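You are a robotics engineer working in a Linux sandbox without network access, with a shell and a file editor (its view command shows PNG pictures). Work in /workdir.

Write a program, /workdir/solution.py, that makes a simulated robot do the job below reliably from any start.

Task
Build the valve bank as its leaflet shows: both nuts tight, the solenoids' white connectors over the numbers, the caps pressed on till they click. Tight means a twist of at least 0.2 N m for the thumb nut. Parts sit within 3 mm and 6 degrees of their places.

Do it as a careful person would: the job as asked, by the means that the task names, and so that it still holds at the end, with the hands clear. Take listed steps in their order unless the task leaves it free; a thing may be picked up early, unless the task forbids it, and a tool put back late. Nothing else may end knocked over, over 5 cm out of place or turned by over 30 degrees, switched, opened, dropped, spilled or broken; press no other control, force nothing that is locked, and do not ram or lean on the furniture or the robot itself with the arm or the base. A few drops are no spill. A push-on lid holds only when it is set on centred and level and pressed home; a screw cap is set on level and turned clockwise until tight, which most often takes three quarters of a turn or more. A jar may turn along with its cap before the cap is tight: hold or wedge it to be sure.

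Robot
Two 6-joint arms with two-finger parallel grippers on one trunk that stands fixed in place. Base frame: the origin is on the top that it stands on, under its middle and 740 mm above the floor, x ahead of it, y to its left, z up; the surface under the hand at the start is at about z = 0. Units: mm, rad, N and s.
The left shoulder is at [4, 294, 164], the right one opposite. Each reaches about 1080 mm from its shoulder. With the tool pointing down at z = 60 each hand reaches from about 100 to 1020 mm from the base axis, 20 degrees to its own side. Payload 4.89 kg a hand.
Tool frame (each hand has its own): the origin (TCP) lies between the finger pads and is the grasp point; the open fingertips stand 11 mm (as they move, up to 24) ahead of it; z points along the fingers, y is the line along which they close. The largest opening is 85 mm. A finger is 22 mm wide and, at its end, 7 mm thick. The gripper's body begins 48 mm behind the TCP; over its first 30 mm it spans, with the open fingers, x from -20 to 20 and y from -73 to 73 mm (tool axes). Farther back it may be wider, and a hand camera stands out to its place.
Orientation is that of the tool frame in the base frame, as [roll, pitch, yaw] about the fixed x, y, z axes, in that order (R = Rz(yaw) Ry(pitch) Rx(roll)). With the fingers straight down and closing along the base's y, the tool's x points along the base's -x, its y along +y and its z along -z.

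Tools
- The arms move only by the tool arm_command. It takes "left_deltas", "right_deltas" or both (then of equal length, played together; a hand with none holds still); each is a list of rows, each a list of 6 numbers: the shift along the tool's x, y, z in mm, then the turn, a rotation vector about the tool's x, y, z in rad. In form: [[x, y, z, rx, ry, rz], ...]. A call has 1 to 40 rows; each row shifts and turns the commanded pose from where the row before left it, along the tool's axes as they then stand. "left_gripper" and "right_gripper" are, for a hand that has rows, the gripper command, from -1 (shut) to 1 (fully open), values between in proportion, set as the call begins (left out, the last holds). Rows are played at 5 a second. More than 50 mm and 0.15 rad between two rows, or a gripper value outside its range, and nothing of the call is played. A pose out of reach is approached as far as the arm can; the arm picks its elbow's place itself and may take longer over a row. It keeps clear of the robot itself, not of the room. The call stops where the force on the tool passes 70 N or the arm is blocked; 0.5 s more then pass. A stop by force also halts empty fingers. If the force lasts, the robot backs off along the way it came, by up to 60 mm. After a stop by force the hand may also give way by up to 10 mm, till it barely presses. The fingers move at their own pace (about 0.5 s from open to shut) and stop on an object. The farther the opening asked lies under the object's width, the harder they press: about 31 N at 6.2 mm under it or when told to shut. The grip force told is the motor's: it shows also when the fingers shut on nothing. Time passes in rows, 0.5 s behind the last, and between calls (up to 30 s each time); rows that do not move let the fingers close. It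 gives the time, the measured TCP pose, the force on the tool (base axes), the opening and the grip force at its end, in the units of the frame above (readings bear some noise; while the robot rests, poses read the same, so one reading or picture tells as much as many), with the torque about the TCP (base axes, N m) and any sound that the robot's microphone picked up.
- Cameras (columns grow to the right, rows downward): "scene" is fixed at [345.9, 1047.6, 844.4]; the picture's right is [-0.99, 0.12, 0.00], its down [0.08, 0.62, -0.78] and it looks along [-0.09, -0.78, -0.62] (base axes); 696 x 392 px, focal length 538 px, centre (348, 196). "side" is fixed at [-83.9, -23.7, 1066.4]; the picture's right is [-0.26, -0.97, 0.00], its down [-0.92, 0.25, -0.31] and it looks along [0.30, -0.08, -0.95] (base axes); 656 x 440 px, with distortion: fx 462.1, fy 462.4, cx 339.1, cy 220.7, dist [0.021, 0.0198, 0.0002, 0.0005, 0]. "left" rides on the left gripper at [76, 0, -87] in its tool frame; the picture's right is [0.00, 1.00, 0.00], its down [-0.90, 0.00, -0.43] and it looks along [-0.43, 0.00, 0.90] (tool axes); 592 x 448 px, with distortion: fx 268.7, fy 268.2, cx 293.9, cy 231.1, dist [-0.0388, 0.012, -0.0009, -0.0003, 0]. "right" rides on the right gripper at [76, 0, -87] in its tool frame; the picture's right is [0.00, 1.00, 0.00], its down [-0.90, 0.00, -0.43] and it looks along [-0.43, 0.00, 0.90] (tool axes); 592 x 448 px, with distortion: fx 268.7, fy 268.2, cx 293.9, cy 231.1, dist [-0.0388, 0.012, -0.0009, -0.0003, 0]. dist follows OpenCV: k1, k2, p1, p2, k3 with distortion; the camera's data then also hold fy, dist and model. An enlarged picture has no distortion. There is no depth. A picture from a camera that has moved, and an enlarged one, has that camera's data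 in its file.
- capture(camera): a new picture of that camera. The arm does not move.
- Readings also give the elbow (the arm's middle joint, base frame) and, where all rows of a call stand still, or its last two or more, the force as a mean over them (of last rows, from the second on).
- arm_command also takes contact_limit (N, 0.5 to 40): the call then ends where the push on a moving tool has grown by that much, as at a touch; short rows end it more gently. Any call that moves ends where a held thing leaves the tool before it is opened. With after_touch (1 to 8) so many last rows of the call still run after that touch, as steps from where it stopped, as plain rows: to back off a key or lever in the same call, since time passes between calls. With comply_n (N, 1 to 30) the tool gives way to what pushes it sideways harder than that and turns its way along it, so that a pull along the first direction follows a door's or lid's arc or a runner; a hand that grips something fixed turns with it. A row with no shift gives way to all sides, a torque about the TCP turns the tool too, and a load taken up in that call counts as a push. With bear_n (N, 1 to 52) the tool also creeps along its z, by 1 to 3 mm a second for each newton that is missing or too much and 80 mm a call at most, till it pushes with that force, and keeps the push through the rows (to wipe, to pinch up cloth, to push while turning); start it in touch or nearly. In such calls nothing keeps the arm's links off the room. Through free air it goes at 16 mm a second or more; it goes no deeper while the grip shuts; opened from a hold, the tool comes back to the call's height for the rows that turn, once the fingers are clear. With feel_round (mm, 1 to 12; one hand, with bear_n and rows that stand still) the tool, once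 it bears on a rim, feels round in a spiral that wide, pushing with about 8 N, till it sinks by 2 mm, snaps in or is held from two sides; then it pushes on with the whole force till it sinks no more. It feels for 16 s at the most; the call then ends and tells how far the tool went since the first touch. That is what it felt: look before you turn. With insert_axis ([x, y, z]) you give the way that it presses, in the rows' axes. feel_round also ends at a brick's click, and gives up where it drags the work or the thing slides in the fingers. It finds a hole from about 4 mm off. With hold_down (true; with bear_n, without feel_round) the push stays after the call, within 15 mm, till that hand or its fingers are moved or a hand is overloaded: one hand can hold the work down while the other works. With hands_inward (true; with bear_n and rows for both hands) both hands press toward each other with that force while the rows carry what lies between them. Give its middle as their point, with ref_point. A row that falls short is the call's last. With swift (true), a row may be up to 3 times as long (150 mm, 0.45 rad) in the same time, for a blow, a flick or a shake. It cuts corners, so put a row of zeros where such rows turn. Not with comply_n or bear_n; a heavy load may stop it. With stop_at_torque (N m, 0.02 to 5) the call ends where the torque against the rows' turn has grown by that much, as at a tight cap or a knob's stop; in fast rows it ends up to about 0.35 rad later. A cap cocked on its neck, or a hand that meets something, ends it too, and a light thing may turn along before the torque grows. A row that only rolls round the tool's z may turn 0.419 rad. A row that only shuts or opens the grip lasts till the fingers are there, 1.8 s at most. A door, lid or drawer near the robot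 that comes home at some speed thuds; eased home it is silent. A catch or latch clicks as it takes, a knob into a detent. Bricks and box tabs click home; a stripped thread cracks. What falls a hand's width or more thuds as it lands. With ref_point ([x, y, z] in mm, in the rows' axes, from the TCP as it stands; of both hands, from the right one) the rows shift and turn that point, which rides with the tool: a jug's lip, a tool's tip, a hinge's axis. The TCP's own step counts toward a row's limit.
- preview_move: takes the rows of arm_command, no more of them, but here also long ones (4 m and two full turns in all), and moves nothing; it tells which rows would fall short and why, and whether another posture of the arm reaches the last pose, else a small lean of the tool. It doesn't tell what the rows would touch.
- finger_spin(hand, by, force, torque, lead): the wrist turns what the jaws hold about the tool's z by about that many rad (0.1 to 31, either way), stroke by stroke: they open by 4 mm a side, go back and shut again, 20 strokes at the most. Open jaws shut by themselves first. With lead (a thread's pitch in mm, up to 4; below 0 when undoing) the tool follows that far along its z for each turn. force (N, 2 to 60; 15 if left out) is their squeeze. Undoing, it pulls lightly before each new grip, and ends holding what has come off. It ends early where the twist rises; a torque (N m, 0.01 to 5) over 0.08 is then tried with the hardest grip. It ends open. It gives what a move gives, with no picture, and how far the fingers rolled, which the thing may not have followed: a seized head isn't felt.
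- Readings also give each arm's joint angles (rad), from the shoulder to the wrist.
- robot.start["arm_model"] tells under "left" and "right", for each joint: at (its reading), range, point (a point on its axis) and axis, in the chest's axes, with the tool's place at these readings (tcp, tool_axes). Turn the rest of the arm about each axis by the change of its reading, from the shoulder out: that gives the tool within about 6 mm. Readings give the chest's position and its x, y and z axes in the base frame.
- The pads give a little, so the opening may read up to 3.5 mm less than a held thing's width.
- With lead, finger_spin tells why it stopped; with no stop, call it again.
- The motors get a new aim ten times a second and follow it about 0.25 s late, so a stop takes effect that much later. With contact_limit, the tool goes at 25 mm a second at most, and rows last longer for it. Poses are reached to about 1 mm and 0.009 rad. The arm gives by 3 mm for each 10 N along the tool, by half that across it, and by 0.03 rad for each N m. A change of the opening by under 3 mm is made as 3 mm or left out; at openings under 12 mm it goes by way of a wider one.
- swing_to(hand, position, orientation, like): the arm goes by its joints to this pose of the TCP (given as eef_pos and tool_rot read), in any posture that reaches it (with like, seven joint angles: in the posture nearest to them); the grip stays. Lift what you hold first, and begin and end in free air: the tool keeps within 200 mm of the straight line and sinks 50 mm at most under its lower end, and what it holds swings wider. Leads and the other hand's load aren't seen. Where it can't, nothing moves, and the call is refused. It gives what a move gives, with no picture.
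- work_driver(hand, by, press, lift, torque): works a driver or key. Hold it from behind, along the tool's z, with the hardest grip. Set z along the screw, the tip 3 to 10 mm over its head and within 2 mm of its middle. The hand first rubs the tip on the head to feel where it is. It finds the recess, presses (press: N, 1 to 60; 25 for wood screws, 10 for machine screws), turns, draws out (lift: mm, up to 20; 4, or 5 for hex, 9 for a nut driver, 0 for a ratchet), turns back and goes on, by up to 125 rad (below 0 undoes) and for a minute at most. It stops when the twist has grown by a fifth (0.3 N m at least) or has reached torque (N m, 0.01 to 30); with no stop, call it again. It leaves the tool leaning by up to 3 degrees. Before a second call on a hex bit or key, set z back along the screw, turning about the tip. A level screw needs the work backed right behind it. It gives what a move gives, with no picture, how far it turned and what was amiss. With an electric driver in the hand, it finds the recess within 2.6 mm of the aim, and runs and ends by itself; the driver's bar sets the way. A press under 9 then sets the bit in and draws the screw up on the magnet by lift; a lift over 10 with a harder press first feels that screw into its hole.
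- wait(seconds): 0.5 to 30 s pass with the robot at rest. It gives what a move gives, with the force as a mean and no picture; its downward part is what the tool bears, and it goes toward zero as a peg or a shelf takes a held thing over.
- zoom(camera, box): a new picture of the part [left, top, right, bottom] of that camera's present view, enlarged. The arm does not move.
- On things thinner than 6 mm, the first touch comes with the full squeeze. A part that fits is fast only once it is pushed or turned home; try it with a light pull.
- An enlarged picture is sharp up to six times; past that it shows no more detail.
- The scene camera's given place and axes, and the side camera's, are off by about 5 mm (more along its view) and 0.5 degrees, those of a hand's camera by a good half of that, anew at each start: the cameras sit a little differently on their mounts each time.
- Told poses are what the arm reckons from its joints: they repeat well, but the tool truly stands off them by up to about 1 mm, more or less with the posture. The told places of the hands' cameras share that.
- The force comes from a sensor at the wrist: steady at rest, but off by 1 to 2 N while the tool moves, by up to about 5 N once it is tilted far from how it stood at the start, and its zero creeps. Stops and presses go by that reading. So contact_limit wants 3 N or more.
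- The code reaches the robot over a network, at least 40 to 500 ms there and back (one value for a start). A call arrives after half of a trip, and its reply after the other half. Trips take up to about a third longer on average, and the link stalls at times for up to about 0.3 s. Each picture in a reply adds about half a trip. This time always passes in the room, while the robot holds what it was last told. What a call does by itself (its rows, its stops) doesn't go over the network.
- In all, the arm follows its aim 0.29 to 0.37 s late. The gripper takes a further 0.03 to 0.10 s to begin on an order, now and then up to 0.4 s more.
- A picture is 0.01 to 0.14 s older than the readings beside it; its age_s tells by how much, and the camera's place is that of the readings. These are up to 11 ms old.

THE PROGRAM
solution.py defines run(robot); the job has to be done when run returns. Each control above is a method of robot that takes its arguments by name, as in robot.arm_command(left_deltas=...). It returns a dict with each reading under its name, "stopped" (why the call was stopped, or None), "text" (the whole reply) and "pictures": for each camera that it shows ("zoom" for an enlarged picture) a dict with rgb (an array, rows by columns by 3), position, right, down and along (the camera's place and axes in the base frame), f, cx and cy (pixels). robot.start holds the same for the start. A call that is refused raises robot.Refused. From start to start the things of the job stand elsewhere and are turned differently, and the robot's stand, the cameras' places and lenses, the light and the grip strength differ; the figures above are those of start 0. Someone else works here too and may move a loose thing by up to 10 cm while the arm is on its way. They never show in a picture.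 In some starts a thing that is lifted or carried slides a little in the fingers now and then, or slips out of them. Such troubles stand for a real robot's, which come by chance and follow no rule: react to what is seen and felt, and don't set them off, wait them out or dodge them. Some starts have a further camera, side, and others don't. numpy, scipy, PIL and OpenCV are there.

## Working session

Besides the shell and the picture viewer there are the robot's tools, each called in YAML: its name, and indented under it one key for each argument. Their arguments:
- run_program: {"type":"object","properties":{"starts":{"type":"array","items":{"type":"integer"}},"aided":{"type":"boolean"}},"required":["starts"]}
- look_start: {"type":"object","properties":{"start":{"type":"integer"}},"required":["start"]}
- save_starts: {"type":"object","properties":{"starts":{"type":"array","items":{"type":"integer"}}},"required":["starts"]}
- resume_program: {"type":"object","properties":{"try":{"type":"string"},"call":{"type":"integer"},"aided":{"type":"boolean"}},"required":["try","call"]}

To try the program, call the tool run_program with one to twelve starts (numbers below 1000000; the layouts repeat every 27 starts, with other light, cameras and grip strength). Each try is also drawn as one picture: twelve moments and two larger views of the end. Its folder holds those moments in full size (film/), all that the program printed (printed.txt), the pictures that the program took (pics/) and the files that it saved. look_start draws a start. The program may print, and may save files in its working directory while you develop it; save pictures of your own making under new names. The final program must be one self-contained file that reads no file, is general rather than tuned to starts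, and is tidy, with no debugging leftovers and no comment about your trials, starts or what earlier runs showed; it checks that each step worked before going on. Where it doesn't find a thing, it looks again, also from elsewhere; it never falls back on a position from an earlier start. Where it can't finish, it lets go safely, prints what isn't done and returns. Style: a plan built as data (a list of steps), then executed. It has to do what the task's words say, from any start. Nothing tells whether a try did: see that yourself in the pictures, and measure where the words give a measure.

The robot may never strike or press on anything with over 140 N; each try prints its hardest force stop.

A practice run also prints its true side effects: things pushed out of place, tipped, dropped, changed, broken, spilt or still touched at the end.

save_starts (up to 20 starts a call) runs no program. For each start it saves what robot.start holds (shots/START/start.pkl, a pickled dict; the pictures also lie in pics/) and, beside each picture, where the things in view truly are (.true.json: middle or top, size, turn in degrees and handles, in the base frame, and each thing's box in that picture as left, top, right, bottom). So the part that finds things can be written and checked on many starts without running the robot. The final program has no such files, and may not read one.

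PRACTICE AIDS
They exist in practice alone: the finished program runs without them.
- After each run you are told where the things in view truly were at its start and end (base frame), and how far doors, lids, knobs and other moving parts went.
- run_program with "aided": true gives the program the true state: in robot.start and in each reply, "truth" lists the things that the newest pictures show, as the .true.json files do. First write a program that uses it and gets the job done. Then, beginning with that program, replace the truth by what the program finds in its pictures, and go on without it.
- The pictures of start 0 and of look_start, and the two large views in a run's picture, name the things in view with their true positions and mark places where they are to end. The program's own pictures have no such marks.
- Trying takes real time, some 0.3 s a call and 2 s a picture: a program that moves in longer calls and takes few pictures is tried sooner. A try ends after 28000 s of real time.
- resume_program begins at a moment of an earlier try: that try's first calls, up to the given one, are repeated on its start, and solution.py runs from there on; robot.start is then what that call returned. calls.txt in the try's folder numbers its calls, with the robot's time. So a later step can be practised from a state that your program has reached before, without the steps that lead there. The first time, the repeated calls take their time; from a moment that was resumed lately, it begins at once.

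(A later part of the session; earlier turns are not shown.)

```bash
cd /workdir; cat src/j_grips.py src/k_handling.py
```

```text
# ---------------------------------------------------------------- choosing how to take a part

PINCH_DEPTH, PAD_WIDTH, FINGER_THICKNESS, TIP_CLEARANCE = 5.5, 22.0, 7.0, 1.7
FINGER_ROOM, HOVER_HEIGHT, NEAR_HEIGHT = 10.0, 110.0, 45.0
LEANS = np.arange(-17, 19) * PI / 18
# How far off the pads' middle a part is taken, and by how much the fingers open round it.
ROOMY = [(0, FINGER_ROOM)]
SNUG = list(itertools.product((0, 7, -7), (FINGER_ROOM, 5)))
EASY, FAIR = 10, 18
# A grip's pose is the tool's in the part's frame. A move takes a part from its `place` to its
# seat or, if it has a `goal`, to that pose in the open, from where a later move takes it on.
# A grip of no width is that of a drag: the shut fingertips stand PRESS_GAP over the part.
PRESS_GAP = 6.0
Grip = namedtuple('Grip', 'pose width opening cost')
Move = namedtuple('Move', 'cost arm part place grip goal')
cost = attrgetter('cost')


def lean_of(tool):
    """How far the fingers lean from straight down; infinite if that is too far to work so."""
    lean = np.arccos(np.clip(-tool[2, 2], -1, 1))
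    return lean if abs(tool[2, 1]) < 0.45 and lean < 1.1 else np.inf


def flips(pose):
    """How many quarter turns a part is from upright."""
    return round(np.arccos(np.clip(pose[2, 2], -1, 1)) / (PI / 2))


def hover(tool):
    """The pose from which the hand comes down along its fingers."""
    return tool @ shift(z=HOVER_HEIGHT / tool[2, 2])


def grips(kind, attitudes, leans, ways):
    """Yields the grips that keep the fingertips off the bench with the part in these attitudes."""
    for pinch, side, lean in itertools.product(kind.pinches, (0, PI), leans):
        tip, half = tip_ahead(pinch.width), pinch.width / 2 + FINGER_THICKNESS
        tips = [[x * PAD_WIDTH / 2, y * half, tip] for x in (-1, 1) for y in (-1, 1)]
        centred = pinch.frame @ hand_pose((0, 0, 0), side, lean) @ shift(z=PINCH_DEPTH - tip)
        leaning = sum(lean_of(attitude @ centred) ** 2 for attitude in attitudes)
        is_new = side == 0 or lean != 0 or kind.spins == 1
        for aside, room in ways if np.isfinite(leaning) and is_new else []:
            pose = deepest = centred @ shift(x=aside)
            for up in [attitude[2, :3] for attitude in attitudes]:
                lack = (kind.shape.corners @ up).min() + TIP_CLEARANCE - (apply(pose, tips) @ up).min()
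                pose = shift(*up * max(lack, 0)) @ pose
            off = (inverse(deepest) @ pose)[:3, 3]
            if -off[2] < 8.5 and abs(aside + off[0]) < 8:
                awkward = 3 * leaning - 0.5 * off[2] + 0.5 * abs(aside) + 0.6 * (FINGER_ROOM - room)
                yield Grip(pose, pinch.width, min(pinch.width + room, FULL_OPENING), pinch.cost + awkward)


def grip_costs(bench, arm, kind, grip, places, part=None, slack=0.0):
    """How crowded it is to hold a part at each of some places, and to carry it to or from there."""
    tools = np.array([place @ grip.pose for place in places]).reshape(-1, 4, 4)
    costs = bench.room(arm, grip.opening, floor=-1, slack=slack).crowding(tools)
    ways = [pose for tool in tools[costs < np.inf]
            for pose in (tool @ shift(z=-35), tool @ shift(z=-70), hover(tool))]
    laden = bench.room(arm, grip.opening, but=part, load=apply(inverse(grip.pose), kind.shape.skin), slack=slack)
    costs[costs < np.inf] += laden.crowding(ways).reshape(-1, 3).mean(1)
    for failed in [tool for each, tool in bench.failures if each is arm]:
        is_near = (norm(tools[:, :3, 3] - failed[:3, 3]) < 25) & (tools[:, :3, 2] @ failed[:3, 2] > 0.97)
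        costs += is_near * (3 + 6 * (tools[:, :3, 0] @ failed[:3, 0] > 0.8))
    return costs


def pick_up(bench, arm, part, grip):
    """The best of the ways round in which a grip can take a part, with the camera on it; as a move."""
    places = part.kind.alike(part.pose)
    eyes = (places @ grip.pose @ shift(z=-NEAR_HEIGHT) @ CAMERA_IN_TOOL)[:, :3, 3]
    camera_sinks = max(-(part.pose @ grip.pose)[2, 0], 0)
    costs = grip.cost + 3 * camera_sinks + grip_costs(bench, arm, part.kind, grip, places, part)
    costs += 8 * MAST_FOOT.hides(eyes, part.middle)
    costs += [0.25 * norm(untwist(inverse(arm.pose) @ place @ grip.pose)[3:]) for place in places]
    return Move(costs.min(), arm, part, places[costs.argmin()], grip, None)


def onto_seat(bench, arm, kind, grip, seat, slack=0.0):
    """The best of the ways round in which a part in a grip can be seated: its cost and its pose.

    A nut needs room for whole turns, and begins where the wrist has a long turn ahead.
    """
    places = kind.alike(seat)
    costs = grip_costs(bench, arm, kind, grip, places, slack=slack)
    joints = [solve_joints(arm.side, place @ grip.pose) for place in places]
    rolls = np.array([np.nan if each is None else arm.side * each[5] for each in joints])
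    if kind is NUT:
        is_free = np.isfinite(costs).sum() >= len(costs) - 2 and np.isfinite(costs[np.abs(rolls) < 2.95]).all()
        costs += 2 * np.nan_to_num(np.abs(rolls - 2.5)) if is_free else np.inf
    else:
        costs += 0.1 * np.nan_to_num(np.abs(rolls))
    return costs.min(), places[costs.argmin()]


def open_places(bench, kind, attitude, near):
    """The poses in which a part can rest that way up on free spots, those on the best spot first."""
    things = bench.things() + MAST
    places = [shift(*spot) @ turn(z=k * PI / 4) @ kind.resting(attitude)
              for spot in bench.free_spots(near) for k in range(8)]

    def is_clear(place):
        skin = np.vstack([apply(pose, kind.shape.skin) for pose in (place, kind.left_alone(place))])
        return min(shape_gap(skin, *thing).min() for thing in things) > 12

    return list(filter(is_clear, places))


def direct_moves(bench, parts, seat, arm):
    """Yields the moves that take one of some standing parts straight to a seat."""
    kind = parts[0].kind
    for grip in grips(kind, [UPRIGHT], [0.0], ROOMY):
        takes = [pick_up(bench, arm, part, grip) for part in parts if stands(part.pose)]
        if any(np.isfinite(move.cost) for move in takes):
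            seating, _ = onto_seat(bench, arm, kind, grip, seat)
            yield from (move._replace(cost=move.cost + seating) for move in takes)


def relay_moves(bench, part, attitude, ways, arm):
    """Yields a few good moves that set a part down in the open, in an attitude."""
    takes = []
    for grip in sorted(grips(part.kind, [part.pose, attitude], LEANS, ways), key=cost):
        if sum(move.cost < grip.cost for move in takes) < 3:
            takes.append(pick_up(bench, arm, part, grip))
    takes = sorted((move for move in takes if np.isfinite(move.cost)), key=cost)[:3]
    goals = open_places(bench, part.kind, attitude, part.middle) if takes else []
    for move in takes:
        costs = move.cost + grip_costs(bench, arm, part.kind, move.grip, goals) + 0.02 * np.arange(len(goals))
        yield from (move._replace(cost=costs[k], goal=goals[k]) for k in np.argsort(costs)[:10])


def relay_rounds(bench, parts, most_flips, ways):
    """The kinds of relay that there are for some parts, those that leave one upright first."""
    options = [(part, attitude) for part in parts for attitude in part.kind.attitudes
               if flips(attitude) <= most_flips]
    return [partial(relay_moves, bench, part, attitude, ways)
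            for part, attitude in sorted(options, key=lambda option: flips(option[1]))]


def presses(part):
    """Yields the grips in which the shut fingertips can press on a part's top."""
    for centre in np.unique([pinch.frame[:3, 3] for pinch in part.kind.pinches], axis=0):
        column = apply(part.pose, centre) + np.arange(80)[:, None] * UP
        top = column[part.kind.shape.gap(apply(inverse(part.pose), column)) <= 0][-1]
        for yaw, lean in itertools.product(np.arange(8) * PI / 4, (0, 0.3)):
            tool = hand_pose(top, yaw, lean) @ shift(z=-PRESS_GAP - tip_ahead(0))
            yield Grip(inverse(part.pose) @ tool, 0, 0, norm(centre - part.kind.shape.middle) / 15 + 8 * lean)


def drag_moves(bench, part, arm):
    """Yields moves that drag a part over the bench to where it has more room."""
    skin, things = apply(part.pose, part.kind.shape.skin), bench.things(part) + MAST + posts(80)
    ways = np.vstack([ring(length, 0, 0, 0, 16)[0] for length in (35, 70)])
    points = skin + np.linspace(0, 1, 9)[:, None, None, None] * ways[:, None]
    gaps = np.min([shape_gap(points, *thing) for thing in things] + [(points[..., :2] - bench.top[0]).min(-1)], 0)
    rooms = -np.exp(-gaps / 25).mean(-1)
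    gains = np.where(gaps.min((0, 2)) > min(gaps[0].min(), 2) - 1.5, 1 - rooms[-1] / rooms[0], 0)
    ways, gains = ways[gains > 0.15], gains[gains > 0.15]
    takes = [pick_up(bench, arm, part, grip) for grip in presses(part)] if len(ways) else []
    for move in sorted(takes, key=cost)[:4]:
        goals = [shift(*way) @ move.place for way in ways]
        costs = move.cost + grip_costs(bench, arm, part.kind, move.grip, goals, part) + 10 * (1 - gains)
        yield move._replace(cost=costs.min(), goal=goals[costs.argmin()])


def sound_move(bench, rounds, seat, limit):
    """From the first round that has one, a move under the cost limit that leads on to the seat."""
    for moves_of in rounds:
        moves = list(moves_of(bench.arm))
        if not any(move.cost < EASY for move in moves):
            moves += [move._replace(cost=move.cost + 3) for move in moves_of(bench.idle)]
        for move in sorted(moves, key=cost)[:15]:
            if move.cost < limit and (move.goal is None or seat is None or leads_on(bench, move, seat, limit)):
                return move
    return None


def leads_on(bench, move, seat, limit):
    """Whether, after a relay, each further move can get the part nearer upright or onto its seat."""
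    after, part = copy.copy(bench), Part(move.part.kind, move.part.kind.left_alone(move.goal))
    after.loose = [part if each is move.part else each for each in bench.loose]
    rounds = [partial(direct_moves, after, [part], seat), *relay_rounds(after, [part], flips(part.pose) - 1, ROOMY)]
    return sound_move(after, rounds, seat, limit) is not None


def choose_move(bench, kind, seat):
    """The next move toward seating a part of a kind; if none can be gripped, one that makes room."""
    parts = sorted((part for part in bench.loose if part.kind is kind), key=attrgetter('merit'))[::-1]
    if not parts:
        raise Impasse(f'no {kind.name} is to be seen')
    seated = [part for part in parts if norm(part.pose[:3, 3] - seat[:3, 3]) < 20]
    parts = seated or parts[:kind.count - sum(part.kind is kind for part in bench.fitted)]
    points = np.vstack([seat[:3, 3], *(part.corners for part in parts)])
    distances = {other: norm(points - other.middle).min() for other in bench.loose
                 if other.kind.pinches and other not in parts}
    neighbours = [other for other in sorted(distances, key=distances.get) if distances[other] < 90]
    rounds = [partial(direct_moves, bench, parts, seat), *relay_rounds(bench, parts, 2, SNUG)]
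    makeshifts = [partial(drag_moves, bench, part) for part in parts] + relay_rounds(bench, neighbours, 2, SNUG)
    for (options, target), limit in itertools.product(((rounds, seat), (makeshifts, None)), (FAIR, np.inf)):
        move = sound_move(bench, options, target, np.inf if seated else limit)
        if move:
            return move
    raise Impasse(f'neither hand can get at a {kind.name}')


# ---------------------------------------------------------------- taking and setting down

TOUCH_FORCE, DRAG_FORCE, SLACK = 5.0, 8.0, 2.5


class Hold:
    """A part in the fingers. `held` is its pose in the tool's frame."""

    def __init__(self, arm, move, place):
        self.arm, self.move, self.kind = arm, move, move.part.kind
        centring = shift(y=-(inverse(arm.pose) @ place @ move.grip.pose)[1, 3])
        self.held = centring @ inverse(arm.pose) @ place
        self.frame = apply(inverse(arm.pose), self.part.frame)
        view = self.look()
        place, fit = self.part.refit(view, 2)
        self.held = inverse(arm.pose) @ place
        self.scale = view.scale(self.part.middle)
        _, pixels, normals = outline(view, self.kind.shape, inverse(view.pose) @ place)
        gaps, strengths = nearest_edges(view, pixels, normals, self.scale)
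        crosswise = (np.abs(normals[:, 1]) > 0.7) & (strengths > EDGE_CONTRAST) & (np.abs(gaps) < self.scale)
        self.marks = (pixels + gaps[:, None] * normals)[crosswise], normals[crosswise]
        debug('gripped', self, fit, view)

    @property
    def part(self):
        return Part(self.kind, self.arm.pose @ self.held)

    @property
    def grip(self):
        """The grip as it has turned out."""
        return self.move.grip._replace(pose=inverse(self.held))

    def look(self):
        return self.arm.look(apply(self.arm.pose, self.frame))

    def has_slid(self):
        """Whether the part's edges have left the places where they showed when it was gripped."""
        view = self.look()
        gaps, strengths = nearest_edges(view, *self.marks, 1.5 * self.scale)
        still = (np.abs(gaps) < 0.5 * self.scale) & (strengths > EDGE_CONTRAST / 2)
        debug('gauge', view, still, gaps / self.scale)
        return still.sum() < 0.5 * len(still)


def grips_part(arm, grip):
    return grip.width - 4 < arm.opening < grip.width + 2.5


def is_threaded(bench):
    """Whether the held part is a nut that stays where it is under a light pull."""
    return bench.hold.kind is NUT and bench.arm.probe(bench.arm.aim @ shift(z=-12), 9, speed=8)


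def come_over(bench, tool, opening=None):
    """Takes the hand to where it can come straight down to a pose."""
    bench.travel(hover(tool), opening)
    if not bench.arm.accepts([tool @ shift(z=-back) for back in (70, 35, 0)]):
        raise NoRoute(f'the {bench.arm.name} hand cannot come down there')


def approach(bench, kind, seat):
    """Brings the open hand over the part to be moved next; returns the move, as seen from there."""
    for _ in range(5):
        if any(map(bench.lacks, PARTS)):
            bench.search()
        seated = bench.lacks(kind) and bench.seen_on_seat(bench.open_seat)
        if seated:
            bench.note(seated)
        move = choose_move(bench, kind, seat)
        if move.arm is not bench.arm:
            bench.swap()
        with bench.trying(move.place @ move.grip.pose):
            come_over(bench, move.place @ move.grip.pose, move.grip.opening)
        part = bench.sight(move.part)
        if part and part.kind is move.part.kind:
            place = min(part.kind.twins(part.pose), key=partial(apart, move.place))
            costs = grip_costs(bench, bench.arm, part.kind, move.grip, [place], part, SLACK)
            if apart(place, move.place) < 15 and np.isfinite(costs[0]):
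                return move._replace(part=part, place=place)
        debug('replan', part and part.middle, move.part.middle)
    raise Trouble(f'no {kind.name} is found where it was seen')


def take(bench, move):
    """Comes down over a part, with a last look on the way, and grips it."""
    arm, grip, part = bench.arm, move.grip, Part(move.part.kind, move.place)
    if arm.probe(part.pose @ grip.pose @ shift(z=-NEAR_HEIGHT), 8):
        raise Trouble(f'something is in the way over the {part.kind.name}')
    view = bench.look(part.frame, but=move.part)
    level, free = part.refit(view, 2), part.refit(view, 3, 6)
    place, fit = free if free[1].support > level[1].support + 0.12 else level
    debug('near', move, place, fit, view)
    bench.loose.remove(move.part)
    if fit.support < 0.55:
        raise Trouble(f'the {part.kind.name} is no longer where it was seen')
    near = place @ grip.pose @ shift(z=-NEAR_HEIGHT)
    arm.glide(near, 50)
    arm.settle(near, within=0.6)
    touched = arm.probe(arm.aim @ shift(z=NEAR_HEIGHT), TOUCH_FORCE)
    if (inverse(near) @ arm.pose)[2, 3] < NEAR_HEIGHT - 8:
        raise Trouble(f'the fingers came down on something at the {part.kind.name}')
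    if touched:
        arm.withdraw(1.5)
    arm.grip(0)
    if not grips_part(arm, grip):
        raise Trouble(f'the fingers missed the {part.kind.name}')
    bench.hold = Hold(arm, move, place)


def lift(bench):
    """Draws the hand back along its fingers, till it is high over the bench."""
    arm = bench.arm
    tips = apply(arm.pose, [0, 0, tip_ahead(arm.opening)])
    lowest = min(tips[2], bench.hold.part.corners[:, 2].min()) if bench.hold else tips[2]
    clear = STEM_TOP + 40 if norm(tips[:2] - bench.manifold[:2, 3]) < 140 else HOVER_HEIGHT
    if lowest < clear - 5:
        arm.withdraw((clear - lowest) / -arm.pose[2, 2])


def let_go(bench):
    bench.arm.grip(bench.hold.grip.opening)
    bench.hold = None


def drag(bench, move):
    """Presses the shut fingertips on a part and drags it toward its goal."""
    arm, kind, tool = bench.arm, move.part.kind, move.place @ move.grip.pose
    way = shift(*(move.goal - move.place)[:2, 3])
    bench.loose.remove(move.part)
    bench.failures.append((arm, tool))  # should it not help, the next try is a different one
    if not arm.probe(tool @ shift(z=PRESS_GAP + 6), TOUCH_FORCE):
        raise Trouble(f'the {kind.name} is no longer where it was seen')
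    if (inverse(tool) @ arm.pose)[2, 3] < -5:
        raise Trouble(f'the fingers came down on something at the {kind.name}')
    arm.play(arm.rows_to(way @ arm.aim, 30), bear_n=DRAG_FORCE)
    debug('dragged', way[:2, 3])
    arm.aim = arm.pose
    bench.note(Part(kind, kind.plain(way @ move.place)))
    lift(bench)


def set_down(bench):
    """Stands the held part where its move was to end, or else on a free spot, or where it was."""
    arm, hold = bench.arm, bench.hold
    goals = [] if hold.move.goal is None else [hold.move.goal]
    spare = open_places(bench, hold.kind, (goals or [UPRIGHT])[0], hold.move.part.middle)
    costs_of = partial(grip_costs, bench, arm, hold.kind, hold.grip)
    costs = np.r_[costs_of(goals, slack=SLACK), costs_of(spare) + 4 + 0.02 * np.arange(len(spare)),
                  costs_of([hold.move.place], slack=SLACK) + 15]
    if not np.isfinite(costs).any():
        raise Impasse(f'there is no room to set the {hold.kind.name} down')
    place = [*goals, *spare, hold.move.place][costs.argmin()]
    tool = place @ hold.grip.pose
    with bench.trying(tool):
        come_over(bench, tool)
        if not arm.probe(shift(z=10) @ tool, 6):
            arm.probe(shift(z=-8) @ tool, 4, speed=15)
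        if hold.kind is BAR and stands(place):
            arm.bear(10)  # levels it, should it have tipped in the fingers
        if arm.pose[2, 3] - tool[2, 3] > 12:
            corners = hold.kind.shape.corners
            bench.furniture.append((Shape([Box(corners.min(0) - 8, corners.max(0) + 8, 'grey')]), place))
            raise Trouble(f'something is in the way where the {hold.kind.name} was to stand')
    let_go(bench)
    bench.note(Part(hold.kind, hold.kind.left_alone(place)))
    lift(bench)


def recover(bench):
    """Gets the hand clear after a mishap, and sets down what it still holds."""
    arm = bench.arm
    if bench.hold and (not grips_part(arm, bench.hold.grip) or is_threaded(bench)):
        bench.hold = None
    if not bench.hold and arm.reading('grip_force') > 5:
        arm.grip(arm.opening + FINGER_ROOM)
    lift(bench)
    if bench.hold:
        set_down(bench)
```

```bash
cd /workdir; cat src/l_job.py
```

```text
# ---------------------------------------------------------------- the actions of a step

# Once its `actions` are through, a step's part stands at `seat`, in the manifold's frame.
# On its way down there it meets the bank at the height `entry`.
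Step = namedtuple('Step', 'title actions kind seat entry')
DEPTH_TOLERANCE, CAP_HEIGHT = 3.5, 16.0
PITCH, ROLL_ROW, ROLL_END, TIGHT = 1.0, 0.41, 2.9, 0.2
SLOW_ROLL = [0, 0, 0, 0, 0, 0.06]


def fetch(bench, step):
    """Gets a part into the fingers in a grip that suits its seat, by way of free spots if need be."""
    seat = bench.manifold @ step.seat
    bench.open_seat = Part(step.kind, seat)
    for _ in range(8):
        move = approach(bench, step.kind, seat)
        if move.grip.width == 0:
            drag(bench, move)
            continue
        with bench.trying(move.place @ move.grip.pose):
            take(bench, move)
        if move.goal is None:
            return
        lift(bench)
        set_down(bench)
    raise Trouble(f'no {step.kind.name} can be got into a good grip')


def offer(bench, step):
    """Brings the held part right over its seat, unless it is a nut that is on its thread already."""
    arm, hold = bench.arm, bench.hold
    if is_threaded(bench):
        return
    lift(bench)
    seat = bench.manifold @ step.seat
    crowding, place = onto_seat(bench, arm, step.kind, hold.grip, seat, SLACK)
    with bench.trying(place @ hold.grip.pose):
        if not np.isfinite(crowding):
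            raise Trouble(f'there is no room at the seat of the {step.kind.name}')
        over = shift(z=step.entry + 10 - seat[2, 3]) @ place @ hold.grip.pose
        bench.travel(shift(z=STEM_TOP + 30 - step.entry) @ over)
        if arm.probe(over, 8):
            raise Trouble(f'something is in the way over the seat of the {step.kind.name}')
    if hold.has_slid():
        raise Trouble(f'the {step.kind.name} has slid in the fingers')
    view = bench.look(but=MANIFOLD)
    view.screens.append(hold.part.thing)
    manifold, fit = refine([view], MANIFOLD, bench.manifold, (2, 2, 0, 0, 0, 0.01), FINE_REACHES)
    debug('manifold', manifold, fit, view)
    if fit.support < 0.5:
        raise Trouble('the manifold does not show where it should be')
    over, bench.manifold = manifold @ inverse(bench.manifold) @ over, manifold
    arm.glide(over, 50)
    arm.settle(over)


def lower(bench, step):
    """Lowers the held part onto its seat; where it catches, it is eased or felt in."""
    arm, hold = bench.arm, bench.hold
    level = step.seat[2, 3]
    tolerance = np.clip(0.3 * (step.entry - level), DEPTH_TOLERANCE, 2 * DEPTH_TOLERANCE)
    arm.heard.clear()
    arm.probe(shift(z=level - DEPTH_TOLERANCE - hold.part.pose[2, 3]) @ arm.aim, TOUCH_FORCE)
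    for options in ({'comply_n': 3}, {'feel_round': 4}, {'comply_n': 3}):
        tool = arm.bear(6 if step.kind in (NUT, CAP) else 10, **options)
        debug('left', (tool @ hold.held)[2, 3] - level)
        if not grips_part(arm, hold.grip):
            raise Trouble(f'the {step.kind.name} has slipped out of the fingers')
        if (tool @ hold.held)[2, 3] < level + tolerance:
            return
    raise Trouble(f'the {step.kind.name} does not go onto its seat')


def release(bench, step):
    let_go(bench)


def start_thread(bench, step):
    """Turns the held nut onto its thread under a light push, and tries it with a pull."""
    arm = bench.arm
    axis = shift(*bench.hold.held[:2, 3])
    row = untwist(axis @ twist([0, 0, PITCH * ROW_TURN / (2 * PI), 0, 0, ROW_TURN]) @ inverse(axis))
    count = np.clip(int((ROLL_END + arm.side * arm.joints[5]) / ROW_TURN), 1, ROWS_A_CALL)
    arm.play([row] * count, bear_n=5, stop_at_torque=TIGHT)
    arm.aim = arm.pose
    debug('started')
    if not is_threaded(bench):
        raise Trouble('the thumb nut has not caught its thread')
    debug('pulled')


def roll_rows(arm, way):
    """Rows that roll the hand as far as it goes, following the thread: clockwise for a way of 1."""
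    count = int((ROLL_END + way * arm.side * arm.joints[5]) / ROLL_ROW)
    return [way * ROLL_ROW * np.array([0, 0, PITCH / (2 * PI), 0, 0, 1])] * max(count, 0)


def grip_anew(arm, grip):
    """Rolls the open hand back round a nut, and shuts it."""
    arm.grip(grip.opening)
    rows = roll_rows(arm, -1)
    if rows and arm.play(rows):
        raise Trouble('the hand met something as it rolled back')
    arm.grip(0)
    if not grips_part(arm, grip):
        raise Trouble('the thumb nut is not between the fingers')


def wrench(arm):
    """Whether a gripped nut resists a tight twist; if so, it is turned on well past that."""
    slack = arm.torque
    stopped = arm.play([SLOW_ROLL] * 20, stop_at_torque=1.1 * TIGHT)
    debug('check', stopped)
    if not (stopped and 'torque grew' in stopped):
        return False
    for _ in range(6):
        arm.play([SLOW_ROLL] * 6)
        debug('wrench', None)
        if arm.torque - slack > 1.6 * TIGHT:
            break
    return True


def screw_tight(bench, step):
    """Runs a started nut down its thread stroke by stroke, and wrenches it tight."""
    arm, grip = bench.arm, next(grips(NUT, [UPRIGHT], [0.0], ROOMY))
    tool = hand_pose((bench.manifold @ step.seat @ grip.pose)[:3, 3] + PITCH * UP, heading(arm.aim) + PI)
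    arm.glide(shift(z=arm.aim[2, 3] - tool[2, 3]) @ tool, 50, grip.opening)
    if arm.probe(tool, TOUCH_FORCE):
        raise Trouble('the fingers came down on something at the thumb nut')
    arm.settle(tool, turn_within=1)
    for _ in range(14):
        grip_anew(arm, grip)
        stopped = arm.play(roll_rows(arm, 1), stop_at_torque=TIGHT)
        debug('stroke', stopped)
        if stopped:
            grip_anew(arm, grip)
            if wrench(arm):
                arm.grip(grip.opening)
                return
    raise Trouble('the thumb nut does not get tight')


def press_on(bench, step):
    """Presses the cap on its stem with the shut fingertips, till it clicks."""
    arm = bench.arm
    top = (bench.manifold @ step.seat @ shift(z=CAP_HEIGHT))[:3, 3]
    arm.withdraw(22)
    arm.grip(0)
    arm.glide(hand_pose(top + (tip_ahead(0) + 6) * UP, heading(arm.aim) + PI), 50)
    arm.probe(shift(z=-12) @ arm.aim, 4, speed=10)
    for force in (26, 34, 44):
        arm.bear(force)
        debug('press', force, arm.pose[2, 3] - tip_ahead(0))
        if any('snap' in sound or 'click' in sound for sound in arm.heard):
            arm.withdraw(10)
            arm.grip(40)
            return
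    raise Trouble('the cap does not click')


def confirm(bench, step):
    """Looks whether a part sits where the step was to leave it, and lists it as fitted."""
    lift(bench)
    part = Part(step.kind, bench.manifold @ step.seat)
    seen = bench.seen_on_seat(part)
    if seen is None:
        raise Trouble(f'the {step.kind.name} does not show on its seat')
    off = untwist(inverse(part.pose) @ seen.pose)
    if norm(off[:3]) > 4 or abs(off[5]) > 0.06:
        bench.note(seen)
        raise Trouble(f'the {step.kind.name} does not sit right')
    bench.fitted.append(part)


# ---------------------------------------------------------------- the job

SEAT = (fetch, offer, lower, release, confirm)
THREAD = (fetch, offer, lower, start_thread, release)
TIGHTEN = (screw_tight, confirm)
CLICK = (fetch, offer, lower, release, press_on, confirm)
PATIENCE = 24


def make_plan(solenoids):
    """The leaflet's steps, with the solenoids in the order of the stations."""
    stations = list(enumerate(STATIONS, 1))
    plan = [Step(f'cartridge into bore {n}', SEAT, CARTRIDGE, shift(x, 0, 22), DECK) for n, x in stations]
    plan += [Step('clamp bar over the stems', SEAT, BAR, shift(z=BAR_TOP - 8), STEM_TOP)]
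    for n, x in enumerate(STUDS, 1):
        plan += [Step(f'thumb nut onto stud {n}', THREAD, NUT, shift(x, 0, STUD_TOP - 0.7), STUD_TOP),
                 Step(f'thumb nut {n} tight', TIGHTEN, NUT, shift(x, 0, BAR_TOP), STUD_TOP)]
    plan += [Step(f'{kind.name} onto station {n}', SEAT, kind, shift(x, 0, BAR_TOP), STEM_TOP)
             for kind, (n, x) in zip(solenoids, stations)]
    plan += [Step(f'cap onto station {n}', CLICK, CAP, shift(x, 0, 91.7), STEM_TOP) for n, x in stations]
    return plan


def survey(arms):
    """Gets to know the bench, if need be anew with the other hand; returns it and the plan."""
    for attempt in range(4):
        bench = Bench(*(arms[::-1] if attempt % 2 else arms))
        try:
            bench.raise_hands()
            bench.find_fixtures()
            bench.swap()
            bench.calibrate()
            return bench, make_plan(bench.read_leaflet())
        except Exception as trouble:
            print(f'Survey: {trouble}')
    return None, None


def carry_out(bench, step):
    """Does one step, beginning it anew after each mishap; returns whether it is done.

    After an impasse all the loose parts are sought afresh, and the hand makes do with less room.
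    """
    patience, is_stuck, bench.leeway = PATIENCE, False, 0.0
    while patience > 0:
        try:
            if patience < PATIENCE:
                recover(bench)
            if is_stuck:
                bench.loose = [thing for thing in bench.loose if thing.kind not in PARTS]
            for action in step.actions:
                action(bench, step)
            return True
        except Exception as trouble:
            print(f'{step.title}: {trouble}')
            is_stuck = isinstance(trouble, Impasse)
            patience -= 5 if is_stuck else 1
            bench.leeway = SLACK if is_stuck else bench.leeway
    return False


def stand_clear(bench):
    """Sets down what is still held, and parks the working arm beside the other."""
    for _ in range(4):
        try:
            recover(bench)
            bench.swap()
            return
        except Exception as trouble:
            print(f'Standing clear: {trouble}')


def run(robot):
    bench, plan = survey([Arm(robot, name) for name in SIDES])
    if bench is None:
        print('Not done: the whole valve bank, as the bench could not be made out.')
        return
    while plan and carry_out(bench, plan[0]):
        debug('done', plan[0])
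        plan.pop(0)
    stand_clear(bench)
    print(f'Not done: {", ".join(step.title for step in plan)}.' if plan else 'The valve bank is built.')
```

```bash
cd /workdir; cat dev/sh.sh; wc -l runs/042_start3/log.txt runs/042_start13/log.txt; grep -n "clear route" runs/042_start3/log.txt | head -3; grep -n "dragged" runs/042_*/log.txt | cut -c1-200; cat tmp/r_drop.py
```

```text
#!/bin/bash
# sh.sh RUN_startN from to [width]
awk -v a=$2 -v b=$3 '$1>=a && $1<=b' /workdir/runs/$1/log.txt | sed -E 's/stopped in row ([0-9]+) \((left|right) hand\)/r\1/; s/the (left|right) arm was stopped//; s/; the commanded.*//; s/\(the readings are from after the stop\)//; s/array//; s/  +/ /g' | cut -c1-${4:-150}
  196 runs/042_start3/log.txt
  109 runs/042_start13/log.txt
  305 total
164: 1928 !!! [626] black solenoid onto station 2: the right arm finds no clear route
165: 1932 !!! [626] black solenoid onto station 2: the right arm finds no clear route
166: 1936 !!! [626] black solenoid onto station 2: the right arm finds no clear route
runs/042_start12/log.txt:71:  841 [266]    dragged [ 47.05 -49.29] tcp [331.2  -1.7  31.5] F [-2.1, 2.8, 7.2] Tz 0.01 w 0.0 g 16.3 q5 -1.64
runs/042_start22/log.txt:71:  853 [265]    dragged [-49.3   49.34] tcp [139.7  41.8  31.7] F [3.1, -1.7, 8.3] Tz 0.01 w 0.0 g 27.1 q5 -2.04
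runs/042_start22/log.txt:98: 1243 [366]    dragged [-64.6  -26.48] tcp [122.2 -59.2  31.7] F [3.3, 2.0, 8.1] Tz 0.0 w 0.0 g 26.4 q5 -2.12
runs/042_start7/log.txt:74:  707 [260]    dragged [33.47 14.17] tcp [355.9  14.6  31.7] F [-3.2, -4.0, 10.0] Tz 0.01 w 0.0 g 29.9 q5 -1.64
runs/042_start9/log.txt:81: 1050 [320]    dragged [ 27.91 -63.35] tcp [ 338.9 -207.2   60. ] F [-0.4, 0.8, 0.1] Tz -0.01 w 0.0 g 34.7 q5 -2.11
runs/042_start9/log.txt:91: 1229 [353]    dragged [-27.03 -63.85] tcp [ 317.9 -254.8   32.2] F [1.4, 3.1, 7.9] Tz -0.02 w 0.0 g 29.1 q5 -0.62

def toss(bench, step):
    arm, rng = bench.arm, TRUTH['rng']
    lift(bench)
    seat = bench.manifold @ step.seat
    _, place = onto_seat(bench, arm, step.kind, bench.hold.grip, seat, SLACK)
    goal = shift(z=STEM_TOP + 40 - seat[2, 3]) @ place @ bench.hold.grip.pose
    poses = arm.poses_between(arm.joints, solve_joints(arm.side, goal))
    room = bench.room(arm, arm.opening, load=apply(bench.hold.held, step.kind.shape.skin), floor=90)
    if not np.isfinite(room.crowding(poses)).all() or not arm.accepts(poses): poses = [arm.aim @ shift(x=1)]
    rows = np.vstack([arm.rows_to(poses[0], np.inf), *rows_through(poses)])[:40]
    k = int(rng.integers(0, len(rows)))
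    if k: arm.play(rows[:k])
    where = bench.hold.part.middle
    arm.play(rows[k:k + 3], bench.hold.grip.width + 14); bench.hold = None
    arm.play([np.zeros(6)] * 5)
    arm.robot.capture(camera='scene'); T = list(TRUTH['last']); arm.robot.capture(camera=arm.name); T += TRUTH['last']
    word = step.kind.name.split()[-1]
    T = {tuple(np.round(t['centre'])): t for t in T if t['name'].endswith(word) and (word != 'solenoid' or t['name'] == step.kind.name)}
    log('=== TOSSED', step.kind.name, 'from', where.round(), [(np.round(t['centre']).astype(int).tolist(), round(t['yaw']), t['tilt']) for t in T.values()])
def drop_run(robot):
    bench, plan = survey([Arm(robot, name) for name in SIDES])
    TRUTH['rng'] = np.random.default_rng(int(abs(bench.manifold[1, 3]) * 1000))
    for step in plan[:UPTO]:
        if step.kind is NUT and NO_NUTS and not TOSSES.get('thumb nut'): continue
        for _ in range(TOSSES.get(step.kind.name, 0) * (step.actions is not TIGHTEN)):
            if not carry_out(bench, step._replace(actions=(fetch, toss))): log('=== STUCK'); return stand_clear(bench)
        ok = carry_out(bench, step); debug('done', step)
        if not ok: log('=== STUCK'); break
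    stand_clear(bench)
def run(robot):
    try: drop_run(Spy(robot))
    except SystemExit: _print('dev time cap')
TRUTH['cap'] = 2700
NO_NUTS = True
import os
N = int(os.getcwd().split('start')[-1])
MODES = {'bar': (4, {'clamp bar': 9}), 'cart': (3, {'cartridge': 5}), 'sol': (11, {k.name: 4 for k in SOLENOIDS}),
         'nut': (8, {'thumb nut': 5}), 'cap': (14, {'cap': 3})}
WHICH = {'bar': (4, 9, 7, 12, 13, 22), 'cart': (2, 5, 21), 'sol': (3, 6, 10)}
UPTO, TOSSES = MODES[[k for k, v in WHICH.items() if N in v][0]]
```

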